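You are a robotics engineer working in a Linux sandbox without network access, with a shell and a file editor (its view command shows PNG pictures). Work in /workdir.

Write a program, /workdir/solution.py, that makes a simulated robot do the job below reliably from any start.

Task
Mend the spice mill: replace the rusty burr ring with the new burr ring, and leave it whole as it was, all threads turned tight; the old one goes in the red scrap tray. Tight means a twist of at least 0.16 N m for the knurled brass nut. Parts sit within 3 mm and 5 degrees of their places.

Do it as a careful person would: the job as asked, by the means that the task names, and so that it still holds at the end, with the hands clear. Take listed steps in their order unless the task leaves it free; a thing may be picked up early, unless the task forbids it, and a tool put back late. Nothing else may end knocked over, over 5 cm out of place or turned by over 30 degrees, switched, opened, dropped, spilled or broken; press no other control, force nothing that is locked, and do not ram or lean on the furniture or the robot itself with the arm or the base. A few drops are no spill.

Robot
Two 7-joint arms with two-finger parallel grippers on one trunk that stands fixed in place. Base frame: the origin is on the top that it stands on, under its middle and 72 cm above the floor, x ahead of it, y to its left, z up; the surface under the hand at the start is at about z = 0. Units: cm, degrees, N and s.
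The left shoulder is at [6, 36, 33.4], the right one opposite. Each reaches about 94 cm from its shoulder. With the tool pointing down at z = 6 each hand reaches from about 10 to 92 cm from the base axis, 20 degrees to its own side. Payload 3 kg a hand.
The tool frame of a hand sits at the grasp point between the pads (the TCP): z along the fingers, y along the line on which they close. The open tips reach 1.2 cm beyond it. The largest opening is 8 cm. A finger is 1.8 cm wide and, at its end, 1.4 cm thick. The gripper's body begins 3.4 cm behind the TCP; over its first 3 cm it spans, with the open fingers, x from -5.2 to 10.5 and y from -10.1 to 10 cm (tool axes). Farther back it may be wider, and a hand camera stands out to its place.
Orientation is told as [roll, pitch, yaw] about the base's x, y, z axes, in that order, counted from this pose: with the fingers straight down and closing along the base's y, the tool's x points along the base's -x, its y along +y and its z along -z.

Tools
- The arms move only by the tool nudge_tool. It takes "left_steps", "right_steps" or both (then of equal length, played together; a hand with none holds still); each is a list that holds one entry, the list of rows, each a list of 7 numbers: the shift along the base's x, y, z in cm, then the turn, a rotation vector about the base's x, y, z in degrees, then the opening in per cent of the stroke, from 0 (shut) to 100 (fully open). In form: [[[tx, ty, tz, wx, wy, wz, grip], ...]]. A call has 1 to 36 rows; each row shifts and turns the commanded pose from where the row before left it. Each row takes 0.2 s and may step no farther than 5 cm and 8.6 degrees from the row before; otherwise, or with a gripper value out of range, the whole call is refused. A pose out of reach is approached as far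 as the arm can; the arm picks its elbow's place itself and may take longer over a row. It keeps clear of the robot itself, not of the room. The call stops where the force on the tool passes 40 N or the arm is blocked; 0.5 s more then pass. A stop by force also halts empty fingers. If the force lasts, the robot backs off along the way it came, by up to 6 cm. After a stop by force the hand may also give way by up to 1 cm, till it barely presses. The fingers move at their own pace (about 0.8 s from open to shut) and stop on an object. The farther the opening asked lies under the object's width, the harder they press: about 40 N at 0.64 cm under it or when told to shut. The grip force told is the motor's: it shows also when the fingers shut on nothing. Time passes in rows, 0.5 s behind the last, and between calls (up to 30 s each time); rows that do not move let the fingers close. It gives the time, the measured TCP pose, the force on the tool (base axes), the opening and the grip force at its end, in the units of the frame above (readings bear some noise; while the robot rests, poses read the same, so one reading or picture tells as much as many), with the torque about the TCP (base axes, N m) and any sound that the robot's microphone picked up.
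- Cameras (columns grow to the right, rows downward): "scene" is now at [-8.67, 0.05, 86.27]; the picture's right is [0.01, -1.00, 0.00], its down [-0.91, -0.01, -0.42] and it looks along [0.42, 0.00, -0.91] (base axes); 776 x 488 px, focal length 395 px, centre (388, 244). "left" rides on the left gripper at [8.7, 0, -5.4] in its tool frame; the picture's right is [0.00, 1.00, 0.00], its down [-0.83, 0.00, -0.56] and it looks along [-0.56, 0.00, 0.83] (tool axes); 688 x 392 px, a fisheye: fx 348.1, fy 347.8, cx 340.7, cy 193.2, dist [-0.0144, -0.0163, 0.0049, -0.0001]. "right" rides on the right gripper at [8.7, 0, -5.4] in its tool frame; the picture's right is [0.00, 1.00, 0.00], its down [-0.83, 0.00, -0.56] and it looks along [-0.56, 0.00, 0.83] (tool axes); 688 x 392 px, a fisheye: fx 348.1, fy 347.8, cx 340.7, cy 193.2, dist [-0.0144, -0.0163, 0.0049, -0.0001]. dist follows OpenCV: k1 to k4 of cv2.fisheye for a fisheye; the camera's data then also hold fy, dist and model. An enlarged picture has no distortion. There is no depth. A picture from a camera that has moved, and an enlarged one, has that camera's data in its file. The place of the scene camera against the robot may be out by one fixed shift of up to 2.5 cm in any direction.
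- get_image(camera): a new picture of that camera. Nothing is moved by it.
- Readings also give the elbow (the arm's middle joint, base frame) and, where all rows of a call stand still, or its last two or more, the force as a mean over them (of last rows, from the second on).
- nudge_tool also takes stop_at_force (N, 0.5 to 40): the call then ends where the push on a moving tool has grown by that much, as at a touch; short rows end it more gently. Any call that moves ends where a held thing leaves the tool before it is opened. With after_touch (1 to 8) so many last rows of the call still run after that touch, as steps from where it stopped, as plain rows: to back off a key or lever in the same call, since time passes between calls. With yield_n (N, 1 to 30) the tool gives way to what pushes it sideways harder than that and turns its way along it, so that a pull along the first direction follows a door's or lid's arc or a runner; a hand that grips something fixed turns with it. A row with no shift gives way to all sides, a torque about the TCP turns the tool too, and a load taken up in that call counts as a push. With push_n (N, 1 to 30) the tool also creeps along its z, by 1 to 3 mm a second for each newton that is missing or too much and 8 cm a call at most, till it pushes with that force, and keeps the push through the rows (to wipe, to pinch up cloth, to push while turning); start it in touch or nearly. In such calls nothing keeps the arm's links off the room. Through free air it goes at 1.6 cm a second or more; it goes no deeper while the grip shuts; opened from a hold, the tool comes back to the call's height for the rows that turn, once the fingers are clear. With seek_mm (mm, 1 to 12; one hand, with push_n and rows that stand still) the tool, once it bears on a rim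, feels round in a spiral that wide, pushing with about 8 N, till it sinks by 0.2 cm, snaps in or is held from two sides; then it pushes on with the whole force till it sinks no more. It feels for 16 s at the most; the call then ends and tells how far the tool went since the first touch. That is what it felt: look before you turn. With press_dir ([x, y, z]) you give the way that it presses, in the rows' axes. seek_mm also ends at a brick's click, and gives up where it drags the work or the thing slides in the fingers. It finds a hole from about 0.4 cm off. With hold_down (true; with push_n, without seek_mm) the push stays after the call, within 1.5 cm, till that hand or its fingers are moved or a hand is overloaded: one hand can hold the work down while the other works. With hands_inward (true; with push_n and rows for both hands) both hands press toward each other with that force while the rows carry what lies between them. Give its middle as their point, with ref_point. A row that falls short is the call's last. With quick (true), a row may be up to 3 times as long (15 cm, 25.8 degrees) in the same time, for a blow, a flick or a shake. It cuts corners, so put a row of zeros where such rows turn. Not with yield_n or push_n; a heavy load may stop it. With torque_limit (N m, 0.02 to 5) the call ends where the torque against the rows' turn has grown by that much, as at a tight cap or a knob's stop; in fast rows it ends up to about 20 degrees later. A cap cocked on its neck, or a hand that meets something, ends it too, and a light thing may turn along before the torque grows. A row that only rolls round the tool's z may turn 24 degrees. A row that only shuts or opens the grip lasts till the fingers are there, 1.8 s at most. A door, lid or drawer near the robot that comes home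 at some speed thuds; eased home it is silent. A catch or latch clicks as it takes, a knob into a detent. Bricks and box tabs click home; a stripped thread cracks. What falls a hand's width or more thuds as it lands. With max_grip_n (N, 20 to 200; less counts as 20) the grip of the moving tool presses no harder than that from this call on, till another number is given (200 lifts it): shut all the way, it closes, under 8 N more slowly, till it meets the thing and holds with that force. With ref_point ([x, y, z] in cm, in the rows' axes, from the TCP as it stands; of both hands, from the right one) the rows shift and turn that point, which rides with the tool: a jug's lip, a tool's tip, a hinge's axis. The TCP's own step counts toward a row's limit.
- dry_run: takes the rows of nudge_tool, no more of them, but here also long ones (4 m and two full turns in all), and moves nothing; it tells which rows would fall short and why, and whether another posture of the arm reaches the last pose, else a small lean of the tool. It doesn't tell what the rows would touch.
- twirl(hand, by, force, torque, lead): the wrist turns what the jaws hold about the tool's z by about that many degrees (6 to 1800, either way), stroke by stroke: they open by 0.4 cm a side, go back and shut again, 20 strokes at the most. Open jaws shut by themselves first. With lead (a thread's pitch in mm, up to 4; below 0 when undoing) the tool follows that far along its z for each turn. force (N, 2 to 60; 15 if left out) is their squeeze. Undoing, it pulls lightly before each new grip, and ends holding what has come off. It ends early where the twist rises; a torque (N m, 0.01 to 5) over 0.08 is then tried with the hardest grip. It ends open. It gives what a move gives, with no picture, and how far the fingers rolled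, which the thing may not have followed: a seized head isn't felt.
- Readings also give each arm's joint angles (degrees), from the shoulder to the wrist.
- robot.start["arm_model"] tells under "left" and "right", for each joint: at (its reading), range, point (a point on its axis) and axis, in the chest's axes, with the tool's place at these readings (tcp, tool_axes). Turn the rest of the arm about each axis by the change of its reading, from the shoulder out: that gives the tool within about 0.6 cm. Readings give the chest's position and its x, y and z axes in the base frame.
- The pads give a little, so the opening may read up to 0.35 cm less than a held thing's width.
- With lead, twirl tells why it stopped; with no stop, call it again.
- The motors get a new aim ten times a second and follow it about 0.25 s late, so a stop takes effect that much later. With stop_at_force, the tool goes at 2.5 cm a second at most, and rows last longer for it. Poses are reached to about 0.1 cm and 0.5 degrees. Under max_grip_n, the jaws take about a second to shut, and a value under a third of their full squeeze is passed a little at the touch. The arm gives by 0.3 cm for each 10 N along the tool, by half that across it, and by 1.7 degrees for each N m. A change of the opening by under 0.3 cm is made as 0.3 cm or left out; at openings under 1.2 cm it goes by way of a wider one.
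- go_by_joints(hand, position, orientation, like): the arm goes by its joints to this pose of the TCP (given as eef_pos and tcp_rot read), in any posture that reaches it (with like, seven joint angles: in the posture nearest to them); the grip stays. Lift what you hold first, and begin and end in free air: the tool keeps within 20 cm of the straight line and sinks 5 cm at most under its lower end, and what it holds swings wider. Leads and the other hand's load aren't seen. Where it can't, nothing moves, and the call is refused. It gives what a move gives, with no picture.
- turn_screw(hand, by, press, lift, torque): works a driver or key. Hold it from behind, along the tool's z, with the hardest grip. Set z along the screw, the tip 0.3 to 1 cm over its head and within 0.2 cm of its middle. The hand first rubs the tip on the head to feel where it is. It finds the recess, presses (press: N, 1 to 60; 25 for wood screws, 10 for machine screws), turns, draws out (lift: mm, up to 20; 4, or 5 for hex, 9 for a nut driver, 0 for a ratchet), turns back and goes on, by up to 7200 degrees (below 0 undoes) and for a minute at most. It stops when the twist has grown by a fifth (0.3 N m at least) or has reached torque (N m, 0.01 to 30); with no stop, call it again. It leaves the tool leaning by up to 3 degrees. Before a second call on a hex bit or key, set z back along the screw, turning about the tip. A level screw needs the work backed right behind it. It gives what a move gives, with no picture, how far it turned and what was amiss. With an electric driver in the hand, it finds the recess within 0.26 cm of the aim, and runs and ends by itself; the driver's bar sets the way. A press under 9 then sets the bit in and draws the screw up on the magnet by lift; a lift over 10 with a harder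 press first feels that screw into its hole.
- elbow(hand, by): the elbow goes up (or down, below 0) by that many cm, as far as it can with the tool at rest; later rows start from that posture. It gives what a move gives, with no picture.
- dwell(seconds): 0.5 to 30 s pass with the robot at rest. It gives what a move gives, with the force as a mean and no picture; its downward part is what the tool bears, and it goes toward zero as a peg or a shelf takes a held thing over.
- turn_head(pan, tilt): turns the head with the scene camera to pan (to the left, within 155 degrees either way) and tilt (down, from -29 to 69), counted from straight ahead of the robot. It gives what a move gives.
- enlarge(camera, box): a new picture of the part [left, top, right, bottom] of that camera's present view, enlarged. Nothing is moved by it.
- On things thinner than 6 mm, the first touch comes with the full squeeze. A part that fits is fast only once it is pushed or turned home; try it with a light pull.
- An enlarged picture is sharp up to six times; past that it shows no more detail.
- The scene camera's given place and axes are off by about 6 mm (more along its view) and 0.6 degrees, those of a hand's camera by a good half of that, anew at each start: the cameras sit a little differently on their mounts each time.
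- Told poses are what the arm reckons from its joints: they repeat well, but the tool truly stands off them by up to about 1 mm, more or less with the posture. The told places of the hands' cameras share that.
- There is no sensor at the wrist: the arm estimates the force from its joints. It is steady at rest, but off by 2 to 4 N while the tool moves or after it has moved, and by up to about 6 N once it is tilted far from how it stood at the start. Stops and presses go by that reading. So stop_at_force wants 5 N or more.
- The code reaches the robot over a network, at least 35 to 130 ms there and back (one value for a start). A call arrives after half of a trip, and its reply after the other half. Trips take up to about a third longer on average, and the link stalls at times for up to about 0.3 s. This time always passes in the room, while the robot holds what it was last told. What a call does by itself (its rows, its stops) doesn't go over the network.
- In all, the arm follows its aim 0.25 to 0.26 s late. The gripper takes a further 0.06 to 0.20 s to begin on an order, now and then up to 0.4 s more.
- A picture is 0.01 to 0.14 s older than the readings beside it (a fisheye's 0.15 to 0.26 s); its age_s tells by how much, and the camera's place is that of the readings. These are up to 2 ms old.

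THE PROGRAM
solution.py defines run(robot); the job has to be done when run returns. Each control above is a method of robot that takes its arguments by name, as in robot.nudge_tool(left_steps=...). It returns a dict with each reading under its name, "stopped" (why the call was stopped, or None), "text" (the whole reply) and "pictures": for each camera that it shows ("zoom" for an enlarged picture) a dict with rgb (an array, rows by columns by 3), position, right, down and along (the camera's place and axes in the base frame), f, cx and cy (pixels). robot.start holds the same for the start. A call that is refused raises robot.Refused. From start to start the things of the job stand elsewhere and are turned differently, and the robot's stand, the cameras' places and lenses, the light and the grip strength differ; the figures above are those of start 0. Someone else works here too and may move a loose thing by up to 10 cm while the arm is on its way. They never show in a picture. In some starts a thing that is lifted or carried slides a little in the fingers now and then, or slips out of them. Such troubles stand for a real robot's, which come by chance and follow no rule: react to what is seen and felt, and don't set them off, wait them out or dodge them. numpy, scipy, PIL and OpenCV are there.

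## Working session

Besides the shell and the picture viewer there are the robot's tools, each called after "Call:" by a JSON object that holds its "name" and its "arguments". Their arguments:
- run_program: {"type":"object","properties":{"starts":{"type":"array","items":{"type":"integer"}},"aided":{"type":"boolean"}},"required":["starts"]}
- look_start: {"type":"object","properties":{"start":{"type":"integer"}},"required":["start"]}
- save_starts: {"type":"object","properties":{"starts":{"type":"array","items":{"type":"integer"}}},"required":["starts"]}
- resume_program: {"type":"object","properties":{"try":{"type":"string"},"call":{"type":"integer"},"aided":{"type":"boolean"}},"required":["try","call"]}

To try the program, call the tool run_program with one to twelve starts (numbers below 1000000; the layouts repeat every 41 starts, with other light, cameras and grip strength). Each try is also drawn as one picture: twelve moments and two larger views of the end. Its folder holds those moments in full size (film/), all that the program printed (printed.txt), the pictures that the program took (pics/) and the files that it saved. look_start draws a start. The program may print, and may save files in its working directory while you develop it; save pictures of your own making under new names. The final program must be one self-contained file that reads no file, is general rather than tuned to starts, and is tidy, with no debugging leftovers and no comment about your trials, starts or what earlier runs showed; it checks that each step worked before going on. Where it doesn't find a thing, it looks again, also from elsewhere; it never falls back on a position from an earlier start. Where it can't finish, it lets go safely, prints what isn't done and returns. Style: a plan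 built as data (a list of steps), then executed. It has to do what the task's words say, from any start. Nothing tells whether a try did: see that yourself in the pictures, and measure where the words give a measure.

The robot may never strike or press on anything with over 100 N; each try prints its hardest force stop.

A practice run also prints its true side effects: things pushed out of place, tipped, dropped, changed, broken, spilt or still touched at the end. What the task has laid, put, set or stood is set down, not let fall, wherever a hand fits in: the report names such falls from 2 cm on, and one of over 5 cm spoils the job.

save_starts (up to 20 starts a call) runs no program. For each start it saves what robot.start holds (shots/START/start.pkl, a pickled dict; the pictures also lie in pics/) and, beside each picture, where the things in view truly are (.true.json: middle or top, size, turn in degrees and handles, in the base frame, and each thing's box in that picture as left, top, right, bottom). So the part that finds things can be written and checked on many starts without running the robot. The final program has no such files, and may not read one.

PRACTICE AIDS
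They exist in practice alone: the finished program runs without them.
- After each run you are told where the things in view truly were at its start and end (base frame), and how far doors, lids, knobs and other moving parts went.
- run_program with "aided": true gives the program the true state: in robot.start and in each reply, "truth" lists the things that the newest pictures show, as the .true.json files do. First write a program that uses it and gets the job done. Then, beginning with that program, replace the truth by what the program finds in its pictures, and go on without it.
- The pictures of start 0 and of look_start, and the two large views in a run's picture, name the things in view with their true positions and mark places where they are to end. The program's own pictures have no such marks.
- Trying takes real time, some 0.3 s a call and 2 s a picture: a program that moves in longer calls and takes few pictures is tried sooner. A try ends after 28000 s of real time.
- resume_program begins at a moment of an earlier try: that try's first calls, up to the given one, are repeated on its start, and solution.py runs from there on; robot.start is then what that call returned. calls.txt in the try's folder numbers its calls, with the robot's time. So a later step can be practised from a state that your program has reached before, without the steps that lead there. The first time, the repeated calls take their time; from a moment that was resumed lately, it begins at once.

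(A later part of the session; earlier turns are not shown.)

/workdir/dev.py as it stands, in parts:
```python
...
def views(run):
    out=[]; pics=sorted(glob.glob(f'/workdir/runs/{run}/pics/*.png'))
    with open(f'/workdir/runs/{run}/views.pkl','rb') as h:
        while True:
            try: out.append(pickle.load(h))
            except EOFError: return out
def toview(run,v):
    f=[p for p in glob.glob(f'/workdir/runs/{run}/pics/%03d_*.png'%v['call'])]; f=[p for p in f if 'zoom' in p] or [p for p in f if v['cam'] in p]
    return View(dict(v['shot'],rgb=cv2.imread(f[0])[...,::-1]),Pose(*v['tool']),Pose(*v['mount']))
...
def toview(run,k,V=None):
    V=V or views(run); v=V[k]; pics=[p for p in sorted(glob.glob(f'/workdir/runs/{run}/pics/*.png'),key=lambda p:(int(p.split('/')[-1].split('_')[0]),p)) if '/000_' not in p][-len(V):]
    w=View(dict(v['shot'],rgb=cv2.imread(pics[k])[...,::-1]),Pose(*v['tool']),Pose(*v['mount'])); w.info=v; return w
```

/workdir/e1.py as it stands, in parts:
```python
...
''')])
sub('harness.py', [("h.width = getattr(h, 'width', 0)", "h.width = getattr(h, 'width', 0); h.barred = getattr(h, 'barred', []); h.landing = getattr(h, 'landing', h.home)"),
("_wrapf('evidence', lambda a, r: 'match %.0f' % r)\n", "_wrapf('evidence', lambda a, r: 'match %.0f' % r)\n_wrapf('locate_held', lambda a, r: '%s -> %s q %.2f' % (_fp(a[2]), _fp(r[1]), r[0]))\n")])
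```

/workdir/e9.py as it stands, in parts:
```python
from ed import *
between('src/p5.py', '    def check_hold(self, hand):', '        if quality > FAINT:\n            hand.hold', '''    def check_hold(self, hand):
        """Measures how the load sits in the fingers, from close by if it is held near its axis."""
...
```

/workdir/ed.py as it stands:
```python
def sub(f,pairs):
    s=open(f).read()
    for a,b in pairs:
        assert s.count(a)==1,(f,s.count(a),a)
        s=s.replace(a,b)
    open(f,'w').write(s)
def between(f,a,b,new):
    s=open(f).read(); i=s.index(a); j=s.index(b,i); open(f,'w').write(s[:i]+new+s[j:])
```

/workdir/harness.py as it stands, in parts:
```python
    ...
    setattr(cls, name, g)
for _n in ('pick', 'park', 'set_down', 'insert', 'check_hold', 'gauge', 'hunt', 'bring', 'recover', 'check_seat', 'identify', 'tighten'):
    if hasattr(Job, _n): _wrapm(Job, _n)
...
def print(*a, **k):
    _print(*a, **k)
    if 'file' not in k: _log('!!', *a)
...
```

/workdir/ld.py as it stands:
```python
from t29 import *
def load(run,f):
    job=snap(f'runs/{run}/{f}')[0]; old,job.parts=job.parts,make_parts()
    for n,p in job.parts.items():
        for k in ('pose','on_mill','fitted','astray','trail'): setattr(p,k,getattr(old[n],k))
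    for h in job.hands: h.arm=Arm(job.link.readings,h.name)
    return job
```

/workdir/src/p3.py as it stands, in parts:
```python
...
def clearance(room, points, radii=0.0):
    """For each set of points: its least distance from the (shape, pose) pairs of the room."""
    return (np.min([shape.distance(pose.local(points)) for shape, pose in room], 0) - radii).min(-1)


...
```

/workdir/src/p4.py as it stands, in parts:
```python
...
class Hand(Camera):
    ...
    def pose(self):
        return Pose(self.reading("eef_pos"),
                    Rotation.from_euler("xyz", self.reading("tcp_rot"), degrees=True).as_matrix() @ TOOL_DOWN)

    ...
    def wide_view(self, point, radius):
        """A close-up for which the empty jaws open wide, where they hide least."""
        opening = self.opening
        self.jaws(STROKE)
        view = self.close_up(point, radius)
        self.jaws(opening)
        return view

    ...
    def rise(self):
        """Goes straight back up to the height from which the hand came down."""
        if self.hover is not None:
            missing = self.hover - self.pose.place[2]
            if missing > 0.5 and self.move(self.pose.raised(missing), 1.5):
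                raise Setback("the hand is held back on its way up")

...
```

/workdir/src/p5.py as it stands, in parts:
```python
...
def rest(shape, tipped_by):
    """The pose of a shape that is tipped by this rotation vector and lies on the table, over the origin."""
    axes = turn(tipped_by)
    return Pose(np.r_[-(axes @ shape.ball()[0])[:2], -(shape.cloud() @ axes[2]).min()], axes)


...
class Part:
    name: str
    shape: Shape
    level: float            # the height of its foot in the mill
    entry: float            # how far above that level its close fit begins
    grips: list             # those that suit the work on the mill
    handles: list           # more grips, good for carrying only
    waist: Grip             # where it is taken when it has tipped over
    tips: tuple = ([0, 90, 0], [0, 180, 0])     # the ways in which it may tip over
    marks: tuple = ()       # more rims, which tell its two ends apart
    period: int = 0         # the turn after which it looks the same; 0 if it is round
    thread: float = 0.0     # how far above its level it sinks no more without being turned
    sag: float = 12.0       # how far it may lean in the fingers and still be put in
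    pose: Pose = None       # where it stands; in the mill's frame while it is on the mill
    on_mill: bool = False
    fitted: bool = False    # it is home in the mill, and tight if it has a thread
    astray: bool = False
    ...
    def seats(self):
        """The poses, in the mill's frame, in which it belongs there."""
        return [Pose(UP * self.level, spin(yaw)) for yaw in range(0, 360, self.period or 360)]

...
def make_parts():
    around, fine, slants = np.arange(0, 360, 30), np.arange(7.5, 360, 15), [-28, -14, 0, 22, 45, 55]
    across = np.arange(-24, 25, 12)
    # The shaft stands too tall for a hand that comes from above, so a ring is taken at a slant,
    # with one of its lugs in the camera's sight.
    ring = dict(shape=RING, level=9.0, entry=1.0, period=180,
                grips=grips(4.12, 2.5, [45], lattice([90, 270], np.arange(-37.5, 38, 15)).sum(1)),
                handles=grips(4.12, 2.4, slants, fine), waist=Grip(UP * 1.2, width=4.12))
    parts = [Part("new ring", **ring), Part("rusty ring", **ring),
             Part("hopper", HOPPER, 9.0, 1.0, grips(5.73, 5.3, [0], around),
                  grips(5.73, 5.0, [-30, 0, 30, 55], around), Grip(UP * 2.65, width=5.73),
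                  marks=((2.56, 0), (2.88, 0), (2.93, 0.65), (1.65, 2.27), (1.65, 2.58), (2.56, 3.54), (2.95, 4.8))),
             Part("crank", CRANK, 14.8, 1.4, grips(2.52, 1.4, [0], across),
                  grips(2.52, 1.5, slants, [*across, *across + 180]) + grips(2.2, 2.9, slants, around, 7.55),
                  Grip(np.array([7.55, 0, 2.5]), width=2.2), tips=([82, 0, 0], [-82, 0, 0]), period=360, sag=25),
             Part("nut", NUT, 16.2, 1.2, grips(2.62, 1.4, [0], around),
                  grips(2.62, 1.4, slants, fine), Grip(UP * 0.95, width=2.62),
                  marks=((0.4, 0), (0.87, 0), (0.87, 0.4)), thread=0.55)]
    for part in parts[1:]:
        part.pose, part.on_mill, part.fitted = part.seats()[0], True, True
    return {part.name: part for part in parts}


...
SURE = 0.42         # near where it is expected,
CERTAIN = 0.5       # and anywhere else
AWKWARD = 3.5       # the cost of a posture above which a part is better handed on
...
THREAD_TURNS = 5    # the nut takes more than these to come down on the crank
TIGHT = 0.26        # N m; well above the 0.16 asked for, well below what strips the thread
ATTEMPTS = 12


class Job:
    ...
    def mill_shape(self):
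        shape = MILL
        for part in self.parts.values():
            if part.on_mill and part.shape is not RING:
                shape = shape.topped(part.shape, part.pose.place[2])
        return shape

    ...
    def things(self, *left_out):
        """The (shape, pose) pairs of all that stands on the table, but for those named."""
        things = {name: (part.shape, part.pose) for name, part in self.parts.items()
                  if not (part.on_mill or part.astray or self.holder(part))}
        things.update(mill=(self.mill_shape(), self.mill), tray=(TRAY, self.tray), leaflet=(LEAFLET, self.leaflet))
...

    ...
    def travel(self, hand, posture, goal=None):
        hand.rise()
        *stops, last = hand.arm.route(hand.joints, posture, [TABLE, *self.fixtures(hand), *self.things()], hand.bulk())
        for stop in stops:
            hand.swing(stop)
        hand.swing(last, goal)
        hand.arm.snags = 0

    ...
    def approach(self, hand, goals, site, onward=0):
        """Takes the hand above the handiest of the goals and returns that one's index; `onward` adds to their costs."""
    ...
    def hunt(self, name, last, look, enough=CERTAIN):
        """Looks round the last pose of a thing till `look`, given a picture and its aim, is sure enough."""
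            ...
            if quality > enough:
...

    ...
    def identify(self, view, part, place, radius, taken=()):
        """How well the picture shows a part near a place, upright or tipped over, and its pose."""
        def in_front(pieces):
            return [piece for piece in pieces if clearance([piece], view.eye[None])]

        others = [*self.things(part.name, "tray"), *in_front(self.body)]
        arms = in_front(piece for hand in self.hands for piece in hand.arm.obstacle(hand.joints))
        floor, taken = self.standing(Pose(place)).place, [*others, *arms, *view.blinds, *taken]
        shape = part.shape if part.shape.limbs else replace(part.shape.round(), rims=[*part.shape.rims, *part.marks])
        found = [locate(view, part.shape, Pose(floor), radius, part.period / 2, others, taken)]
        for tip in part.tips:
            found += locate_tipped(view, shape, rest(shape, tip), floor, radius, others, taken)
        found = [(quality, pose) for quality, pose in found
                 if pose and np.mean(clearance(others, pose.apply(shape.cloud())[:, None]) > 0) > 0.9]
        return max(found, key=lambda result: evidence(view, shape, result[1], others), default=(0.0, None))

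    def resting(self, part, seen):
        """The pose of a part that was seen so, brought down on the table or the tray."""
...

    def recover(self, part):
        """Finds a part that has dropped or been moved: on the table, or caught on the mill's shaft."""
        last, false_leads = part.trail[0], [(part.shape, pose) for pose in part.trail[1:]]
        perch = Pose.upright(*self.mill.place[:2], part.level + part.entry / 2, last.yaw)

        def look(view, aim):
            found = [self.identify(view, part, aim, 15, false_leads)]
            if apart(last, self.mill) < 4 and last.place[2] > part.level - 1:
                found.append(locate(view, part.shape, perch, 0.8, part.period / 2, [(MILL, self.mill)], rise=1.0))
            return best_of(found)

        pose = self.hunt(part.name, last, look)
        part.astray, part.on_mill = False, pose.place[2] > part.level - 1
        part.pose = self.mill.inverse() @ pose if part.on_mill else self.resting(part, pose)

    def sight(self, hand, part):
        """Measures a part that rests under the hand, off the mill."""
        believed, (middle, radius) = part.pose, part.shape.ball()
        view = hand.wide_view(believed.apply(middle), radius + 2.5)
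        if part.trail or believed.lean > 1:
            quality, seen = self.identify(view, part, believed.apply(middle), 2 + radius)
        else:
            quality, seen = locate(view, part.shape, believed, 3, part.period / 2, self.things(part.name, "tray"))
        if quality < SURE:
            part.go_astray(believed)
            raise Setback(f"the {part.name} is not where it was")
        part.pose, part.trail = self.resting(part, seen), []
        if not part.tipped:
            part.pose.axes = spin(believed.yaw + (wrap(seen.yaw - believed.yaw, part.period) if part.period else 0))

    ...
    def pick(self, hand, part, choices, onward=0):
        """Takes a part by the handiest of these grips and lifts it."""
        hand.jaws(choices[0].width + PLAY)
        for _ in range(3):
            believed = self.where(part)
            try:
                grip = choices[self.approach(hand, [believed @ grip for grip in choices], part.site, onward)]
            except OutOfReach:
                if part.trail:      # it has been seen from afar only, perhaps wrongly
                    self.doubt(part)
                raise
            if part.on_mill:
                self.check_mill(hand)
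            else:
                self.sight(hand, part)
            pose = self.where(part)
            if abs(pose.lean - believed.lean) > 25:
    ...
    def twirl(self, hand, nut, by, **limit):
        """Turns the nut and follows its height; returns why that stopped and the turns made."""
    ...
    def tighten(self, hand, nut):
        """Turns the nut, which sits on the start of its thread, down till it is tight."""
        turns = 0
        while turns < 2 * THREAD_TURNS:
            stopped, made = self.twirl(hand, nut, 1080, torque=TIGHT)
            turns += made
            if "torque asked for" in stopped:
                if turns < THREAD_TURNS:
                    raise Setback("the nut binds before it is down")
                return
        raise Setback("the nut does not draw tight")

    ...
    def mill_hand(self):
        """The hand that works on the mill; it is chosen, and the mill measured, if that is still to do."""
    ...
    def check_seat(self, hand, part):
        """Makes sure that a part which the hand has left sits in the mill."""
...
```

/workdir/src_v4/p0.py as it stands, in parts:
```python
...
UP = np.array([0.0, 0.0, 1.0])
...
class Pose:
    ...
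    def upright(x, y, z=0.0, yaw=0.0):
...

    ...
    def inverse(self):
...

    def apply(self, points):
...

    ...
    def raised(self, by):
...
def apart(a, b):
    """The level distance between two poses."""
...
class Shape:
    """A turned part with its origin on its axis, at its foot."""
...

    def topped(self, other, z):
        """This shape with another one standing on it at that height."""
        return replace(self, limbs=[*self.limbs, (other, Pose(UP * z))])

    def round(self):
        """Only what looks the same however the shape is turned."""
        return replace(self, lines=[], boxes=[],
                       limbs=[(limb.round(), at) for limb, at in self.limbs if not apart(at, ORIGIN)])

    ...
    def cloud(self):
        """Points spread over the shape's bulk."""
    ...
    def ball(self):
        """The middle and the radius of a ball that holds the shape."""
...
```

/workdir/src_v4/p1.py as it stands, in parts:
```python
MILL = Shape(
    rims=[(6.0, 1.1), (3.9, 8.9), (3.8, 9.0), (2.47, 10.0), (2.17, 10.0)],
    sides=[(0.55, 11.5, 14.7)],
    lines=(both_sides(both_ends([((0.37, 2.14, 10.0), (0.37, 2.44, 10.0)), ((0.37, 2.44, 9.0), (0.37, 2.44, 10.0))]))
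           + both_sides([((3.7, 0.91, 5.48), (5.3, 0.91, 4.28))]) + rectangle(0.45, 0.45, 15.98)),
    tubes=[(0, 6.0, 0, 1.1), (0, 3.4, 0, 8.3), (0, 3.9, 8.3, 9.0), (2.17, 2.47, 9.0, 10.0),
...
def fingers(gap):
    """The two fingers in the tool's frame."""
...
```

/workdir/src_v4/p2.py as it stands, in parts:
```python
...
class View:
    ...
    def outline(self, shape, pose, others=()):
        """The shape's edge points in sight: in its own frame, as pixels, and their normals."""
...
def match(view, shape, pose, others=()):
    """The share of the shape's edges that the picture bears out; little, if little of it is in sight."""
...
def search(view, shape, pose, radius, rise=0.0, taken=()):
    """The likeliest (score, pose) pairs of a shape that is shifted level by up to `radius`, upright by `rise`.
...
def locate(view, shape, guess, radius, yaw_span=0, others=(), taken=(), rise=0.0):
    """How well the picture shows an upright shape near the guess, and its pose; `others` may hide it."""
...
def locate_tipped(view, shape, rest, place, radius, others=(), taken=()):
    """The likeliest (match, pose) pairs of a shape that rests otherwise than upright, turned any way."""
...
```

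```bash
cd /workdir && cat > e10.py <<'EOF'
from ed import *
sub('src/p0.py', [('''    def round(self):
''','''    def grown(self, by):
        """The shape's bulk, thicker by so much all round."""
        return Shape(tubes=[(0, outer + by, z0 - by, z1 + by) for _, outer, z0, z1 in self.tubes],
                     boxes=[(np.subtract(low, by), np.add(high, by)) for low, high in self.boxes],
                     limbs=[(limb.grown(by), at) for limb, at in self.limbs])

    def round(self):
''')])
sub('src/p5.py', [
('tips=([82, 0, 0], [-82, 0, 0]), period=360, sag=25),', '''period=360, sag=25,
                  rests=([0, 0, 0], [90, 0, 0], [-90, 0, 0])),'''),
('''    tips: tuple = ([0, 90, 0], [0, 180, 0])     # the ways in which it may tip over''','''    rests: tuple = ([0, 90, 0], [0, 180, 0])    # how it may be tipped when it has fallen'''),
('''        others = [*self.things(part.name, "tray"), *in_front(self.body)]
''','''        # What is known to stand there is taken a little too large, so that its edges are not mistaken for the part's.
        others = [(shape.grown(0.5), pose) for shape, pose in [*self.things(part.name, "tray"), *in_front(self.body)]]
'''),
('''        for tip in part.tips:
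            found += locate_tipped(view, shape, rest(shape, tip), floor, radius, others, taken)
''','''        for tipped_by in part.rests:
            found += locate_tipped(view, shape, rest(shape, tipped_by), floor, radius, others, taken)
'''),
('''                 if pose and np.mean(clearance(others, pose.apply(shape.cloud())[:, None]) > 0) > 0.9]''',
 '''                 if pose and len(view.outline(shape, pose, others)[0]) > 0.6 * len(view.outline(shape, pose)[0])]'''),
])
EOF
python e10.py; cat > t63.py <<'EOF'
from ld import *
import re
from multiprocessing import Pool
KEY={'nut':'knurled brass nut','crank':'steel crank','hopper':'brass hopper','new ring':'new burr ring','rusty ring':'rusty burr ring'}
def cases(run):
    out=[]; queue=[]; step=0; L=open(f'runs/{run}/log.txt').read().split('\n'); seen=set()
    for i,l in enumerate(L):
        if l.startswith('== '): step=int(l.split()[1])
        if l.startswith('> hunt') or l.startswith('> pick'): queue=[]
        m=re.match(r'  #(\d+) (enlarge|get_image)',l)
        if m: queue.append(int(m.group(1)))
        if l.startswith('> identify') and ' r15 ' in L[i+1] and queue:
            call=queue.pop(0); name=l[10:].strip(); aim=[float(x) for x in re.search(r'\(([-\d.]+) ([-\d.]+)',L[i+1]).groups()]
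            r=next((x for x in L[i+1:i+60] if x.startswith('      ->') or x=='None'),'None')
            if r=='None': continue
            q=float(r.split()[-1]); at=tuple(round(float(x)/2) for x in re.search(r'\(([-\d.]+) ([-\d.]+)',r).groups())
            if q>.47 and (name,at,len(queue)%3) not in seen: seen.add((name,at,len(queue)%3)); out.append((run,step,call,name,aim,q,r.split('->')[1].strip()))
    return out
C=[c for run in sys.argv[1:] for c in cases(run)[:7]]
def one(i):
    run,step,call,name,aim,q0,old=C[i]; V=views(run); k=next(k for k,v in enumerate(V) if v['call']==call); v=V[k]
    job=load(run,f'step{step}.pkl'); part=job.parts[name]; part.on_mill=part.fitted=False; part.astray=True
    for h in job.hands: h.load=None; job.link.readings[h.name+'_joint angles']=h.home
    w=toview(run,k,V); w.blinds=[(fingers(v['gap']),w.tool)] if v['cam']!='scene' else []
    q,p=job.identify(w,part,np.r_[aim,0],15); t=v['truth'][KEY[name]]
    return '%s %d %-5s %-8s old %s | new q %.2f'%(run[-3:],call,v['cam'],name,old,q)+(' err %.1f lean %.0f/%d'%(np.linalg.norm((p.apply(part.shape.ball()[0])-t['centre'])[:2]),p.lean,t.get('tilt',0)) if p else '')
if __name__=="__main__":
  print(len(C),flush=True)
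  with Pool(2) as pool:
    for r in pool.imap(one,range(len(C))): print(r,flush=True)
EOF
OMP_NUM_THREADS=1 timeout 560 python t63.py 040_start147 036_start132 036_start134 040_start142 040_start144
```

```text
20
147 84 left  nut      old (22.78 -9.26 1.34|-90.6^90.0) lean 90 way -91 q 0.49 | new q 0.37 err 26.7 lean 90/90
147 97 left  nut      old (28.54 -13.02 1.36|-121.8^90.0) lean 90 way -122 q 0.59 | new q 0.48 err 20.7 lean 0/90
147 100 left  nut      old (19.75 -11.92 1.33|-121.4^90.0) lean 90 way -121 q 0.51 | new q 0.48 err 20.6 lean 0/90
132 68 right nut      old (21.83 17.73 1.35|73.7^90.0) lean 90 way 74 q 0.71 | new q 0.56 err 2.5 lean 90/0
134 69 right nut      old (8.77 7.49 1.35|-13.7^90.0) lean 90 way -14 q 0.65 | new q 0.52 err 17.7 lean 90/0
134 144 right crank    old (19.11 9.82 1.28|65.0^81.9) lean 82 way 146 q 0.55 | new q 0.50 err 28.4 lean 0/90
142 117 left  crank    old (40.54 -56.42 1.29|36.3^83.0) lean 83 way 139 q 0.50 | new q 0.59 err 1.6 lean 91/90
142 127 right crank    old (24.18 -55.15 1.16|-160.3^76.2) lean 76 way -69 q 0.53 | new q 0.50 err 10.9 lean 92/90
142 129 right crank    old (39.92 -57.66 1.48|152.0^89.4) lean 91 way 130 q 0.66 | new q 0.66 err 0.1 lean 92/90
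142 139 scene crank    old (38.54 -55.74 1.38|94.5^87.9) lean 88 way 128 q 0.68 | new q 0.70 err 2.1 lean 90/90
142 141 scene crank    old (38.56 -55.75 1.38|97.5^89.0) lean 89 way 129 q 0.71 | new q 0.72 err 2.2 lean 90/90
142 180 left  crank    old (39.98 -54.72 0.03|29.8^0.0) lean 0 way 0 q 0.78 | new q 0.79 err 0.7 lean 1/0
142 182 right crank    old (40.20 -55.59 -0.02|30.5^0.0) lean 0 way 0 q 0.69 | new q 0.70 err 0.2 lean 2/0
144 71 left  nut      old (47.42 -17.03 1.33|-111.2^90.0) lean 90 way -111 q 0.54 | new q 0.42 err 21.1 lean 180/0
144 291 left  crank    old (62.78 11.90 1.12|134.9^73.1) lean 73 way 45 q 0.64 | new q 0.52 err 31.2 lean 4/90
144 311 right crank    old (49.62 -40.35 1.41|144.9^87.5) lean 88 way 58 q 0.49 | new q 0.47 err 25.4 lean 88/90
144 313 scene crank    old (63.31 -20.57 1.22|148.8^79.3) lean 79 way 63 q 0.85 | new q 0.67 err 2.2 lean 83/90
144 319 scene crank    old (1.01 -6.43 1.31|23.3^83.5) lean 84 way 100 q 0.51 | new q 0.50 err 61.4 lean 89/90
144 323 scene crank    old (63.84 -19.89 1.21|157.2^79.1) lean 79 way 69 q 0.62 | new q 0.60 err 2.1 lean 83/90
144 340 left  crank    old (25.53 -30.13 -0.01|-59.8^0.0) lean 0 way 0 q 0.50 | new q 0.56 err 38.9 lean 80/90
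```

```bash
cd /workdir && cat > e11.py <<'EOF'
from ed import *
between('src/p5.py', '    def recover(self, part):', '    def sight(self, hand', '''    def perch(self, part):
        """The pose, in the mill's frame, of a part that has fallen on to the shaft; None if it is not there."""
        hand, (middle, radius) = self.mill_hand(), part.shape.ball()
        seat = self.mill @ part.seats()[0].raised(part.thread)
        self.approach(hand, [seat @ grip for grip in part.grips], "mill")
        view = hand.wide_view(seat.place + UP * middle[2], radius + middle[0] + 1.5)
        quality, seen = locate(view, part.shape, seat.raised(part.entry / 2), 0.4, part.period / 2,
                               [(MILL, self.mill)], rise=part.entry / 2 + 0.2)
        if quality > SURE and apart(seen, seat) < 0.6 and seen.place[2] > seat.place[2] - 0.4:
            return self.mill.inverse() @ seen
        return None

    def recover(self, part):
        """Finds a part that has dropped or been moved: caught on the mill's shaft, or on the table."""
        last, *false_leads = part.trail
        over_mill = apart(last, self.mill) < 4 and last.place[2] > part.level - 1
        pose = self.perch(part) if over_mill and len(false_leads) < 2 else None
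        part.on_mill = bool(pose)
        if not pose:
            taken = [(BLOT, Pose(lead.apply(part.shape.ball()[0]))) for lead in false_leads]
            part.trail = [last]     # should the hunt fail, all leads get another chance
            seen = self.hunt(part.name, last, lambda view, aim: self.identify(view, part, aim, 15, taken))
            pose, part.trail = self.resting(part, seen), [last, *false_leads]
        part.pose, part.astray = pose, False

''')
sub('src/p5.py', [
('CERTAIN = 0.5       # and anywhere else', 'CERTAIN = 0.57      # and anywhere else'),
('''ATTEMPTS = 12
''', '''ATTEMPTS = 12
BLOT = Shape(tubes=[(0, 1.2, -1.2, 1.2)])   # keeps the search off a false lead
'''),
('''                if part.trail:      # it has been seen from afar only, perhaps wrongly''','''                if part.trail or part.tipped:   # it may have been seen wrongly'''),
('''shape.topped(part.shape, part.pose.place[2])''','''shape.topped(part.shape, part.pose.place[2], part.pose.yaw)'''),
('''                if turns < THREAD_TURNS:
                    raise Setback''','''                if turns < THREAD_TURNS:
                    self.twirl(hand, nut, -360 * min(turns, 3))
                    raise Setback'''),
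('''            hand.rise()
            self.check_seat(hand, part)
''','''            hand.rise()
            if not part.thread:
                self.check_seat(hand, part)
'''),
])
sub('src/p0.py', [('''    def topped(self, other, z):
        """This shape with another one standing on it at that height."""
        return replace(self, limbs=[*self.limbs, (other, Pose(UP * z))])''','''    def topped(self, other, z, yaw):
        """This shape with another one standing on its axis at that height."""
        return replace(self, limbs=[*self.limbs, (other, Pose.upright(0, 0, z, yaw))])''')])
sub('harness.py', [("'identify', 'tighten')", "'identify', 'tighten', 'perch')")])
EOF
python e11.py; sed -n '/def put_on/,/def withdraw/p' src/p5.py; cat hooks.py | head -40
```

```text
    def put_on(self, name):
        part, hand = self.parts[name], self.mill_hand()
        if not part.fitted:
            self.bring(hand, part, part.grips, self.seat_costs(hand, part))
            seats = part.seats()
            seat = seats[self.approach(hand, [self.mill @ seat @ hand.hold.inverse() for seat in seats], "mill")]
            self.check_hold(hand)
            self.check_mill(hand)
            self.insert(hand, self.mill @ seat)
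            hand.release()
            part.pose, part.on_mill = seat.raised(part.thread), True
            if part.thread:
                self.tighten(hand, part)
                hand.jaws(hand.width + PLAY)
            part.pose, part.fitted = seat, True
            hand.rise()
            if not part.thread:
                self.check_seat(hand, part)

    def check_seat(self, hand, part):
        """Makes sure that a part which the hand has left sits in the mill."""
        pose, (middle, radius) = self.where(part), part.shape.ball()
        view = hand.close_up(pose.apply(middle), radius + 1.5)
        quality, seen = locate(view, part.shape, pose, 0.5, others=[(MILL, self.mill)], rise=0.5)
        if quality < SURE or abs(seen.place[2] - pose.place[2]) > 0.6:
            part.on_mill = part.fitted = False
            part.go_astray(pose)
            raise Setback(f"the {part.name} does not sit in the mill")

    def withdraw(self):
def _lose(job):
    for name in ('nut', 'new ring', 'hopper'):
        part = job.parts[name]; part.trail = []
        part.go_astray(Pose(part.pose.place + [4, 3, 8]))
```

```bash
cd /workdir && wc -l src/*.py && cat build.sh && cat mock2.sh
```

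```text
  227 src/p0.py
   47 src/p1.py
  395 src/p2.py
  187 src/p3.py
  197 src/p4.py
  785 src/p5.py
 1838 total
#!/bin/sh
# build.sh final | build.sh dev [extra python]
cd /workdir
if [ "$1" = final ]; then cat src/p*.py > solution.py; else cat src/p*.py harness.py > solution.py; echo "$2" >> solution.py; fi
python -c "import ast;ast.parse(open('solution.py').read())"; wc -l solution.py
#!/bin/bash
# mock2.sh layouts...
export OMP_NUM_THREADS=1; A=(); B=(); i=0
for s in "$@"; do if ((i++%2)); then B+=($s); else A+=($s); fi; done
python mock.py ${A[@]} > /tmp/mA.txt 2>&1 & python mock.py ${B[@]} > /tmp/mB.txt 2>&1; wait; cat /tmp/mA.txt /tmp/mB.txt | uniq -c | sed 's/^ *1 //'
```

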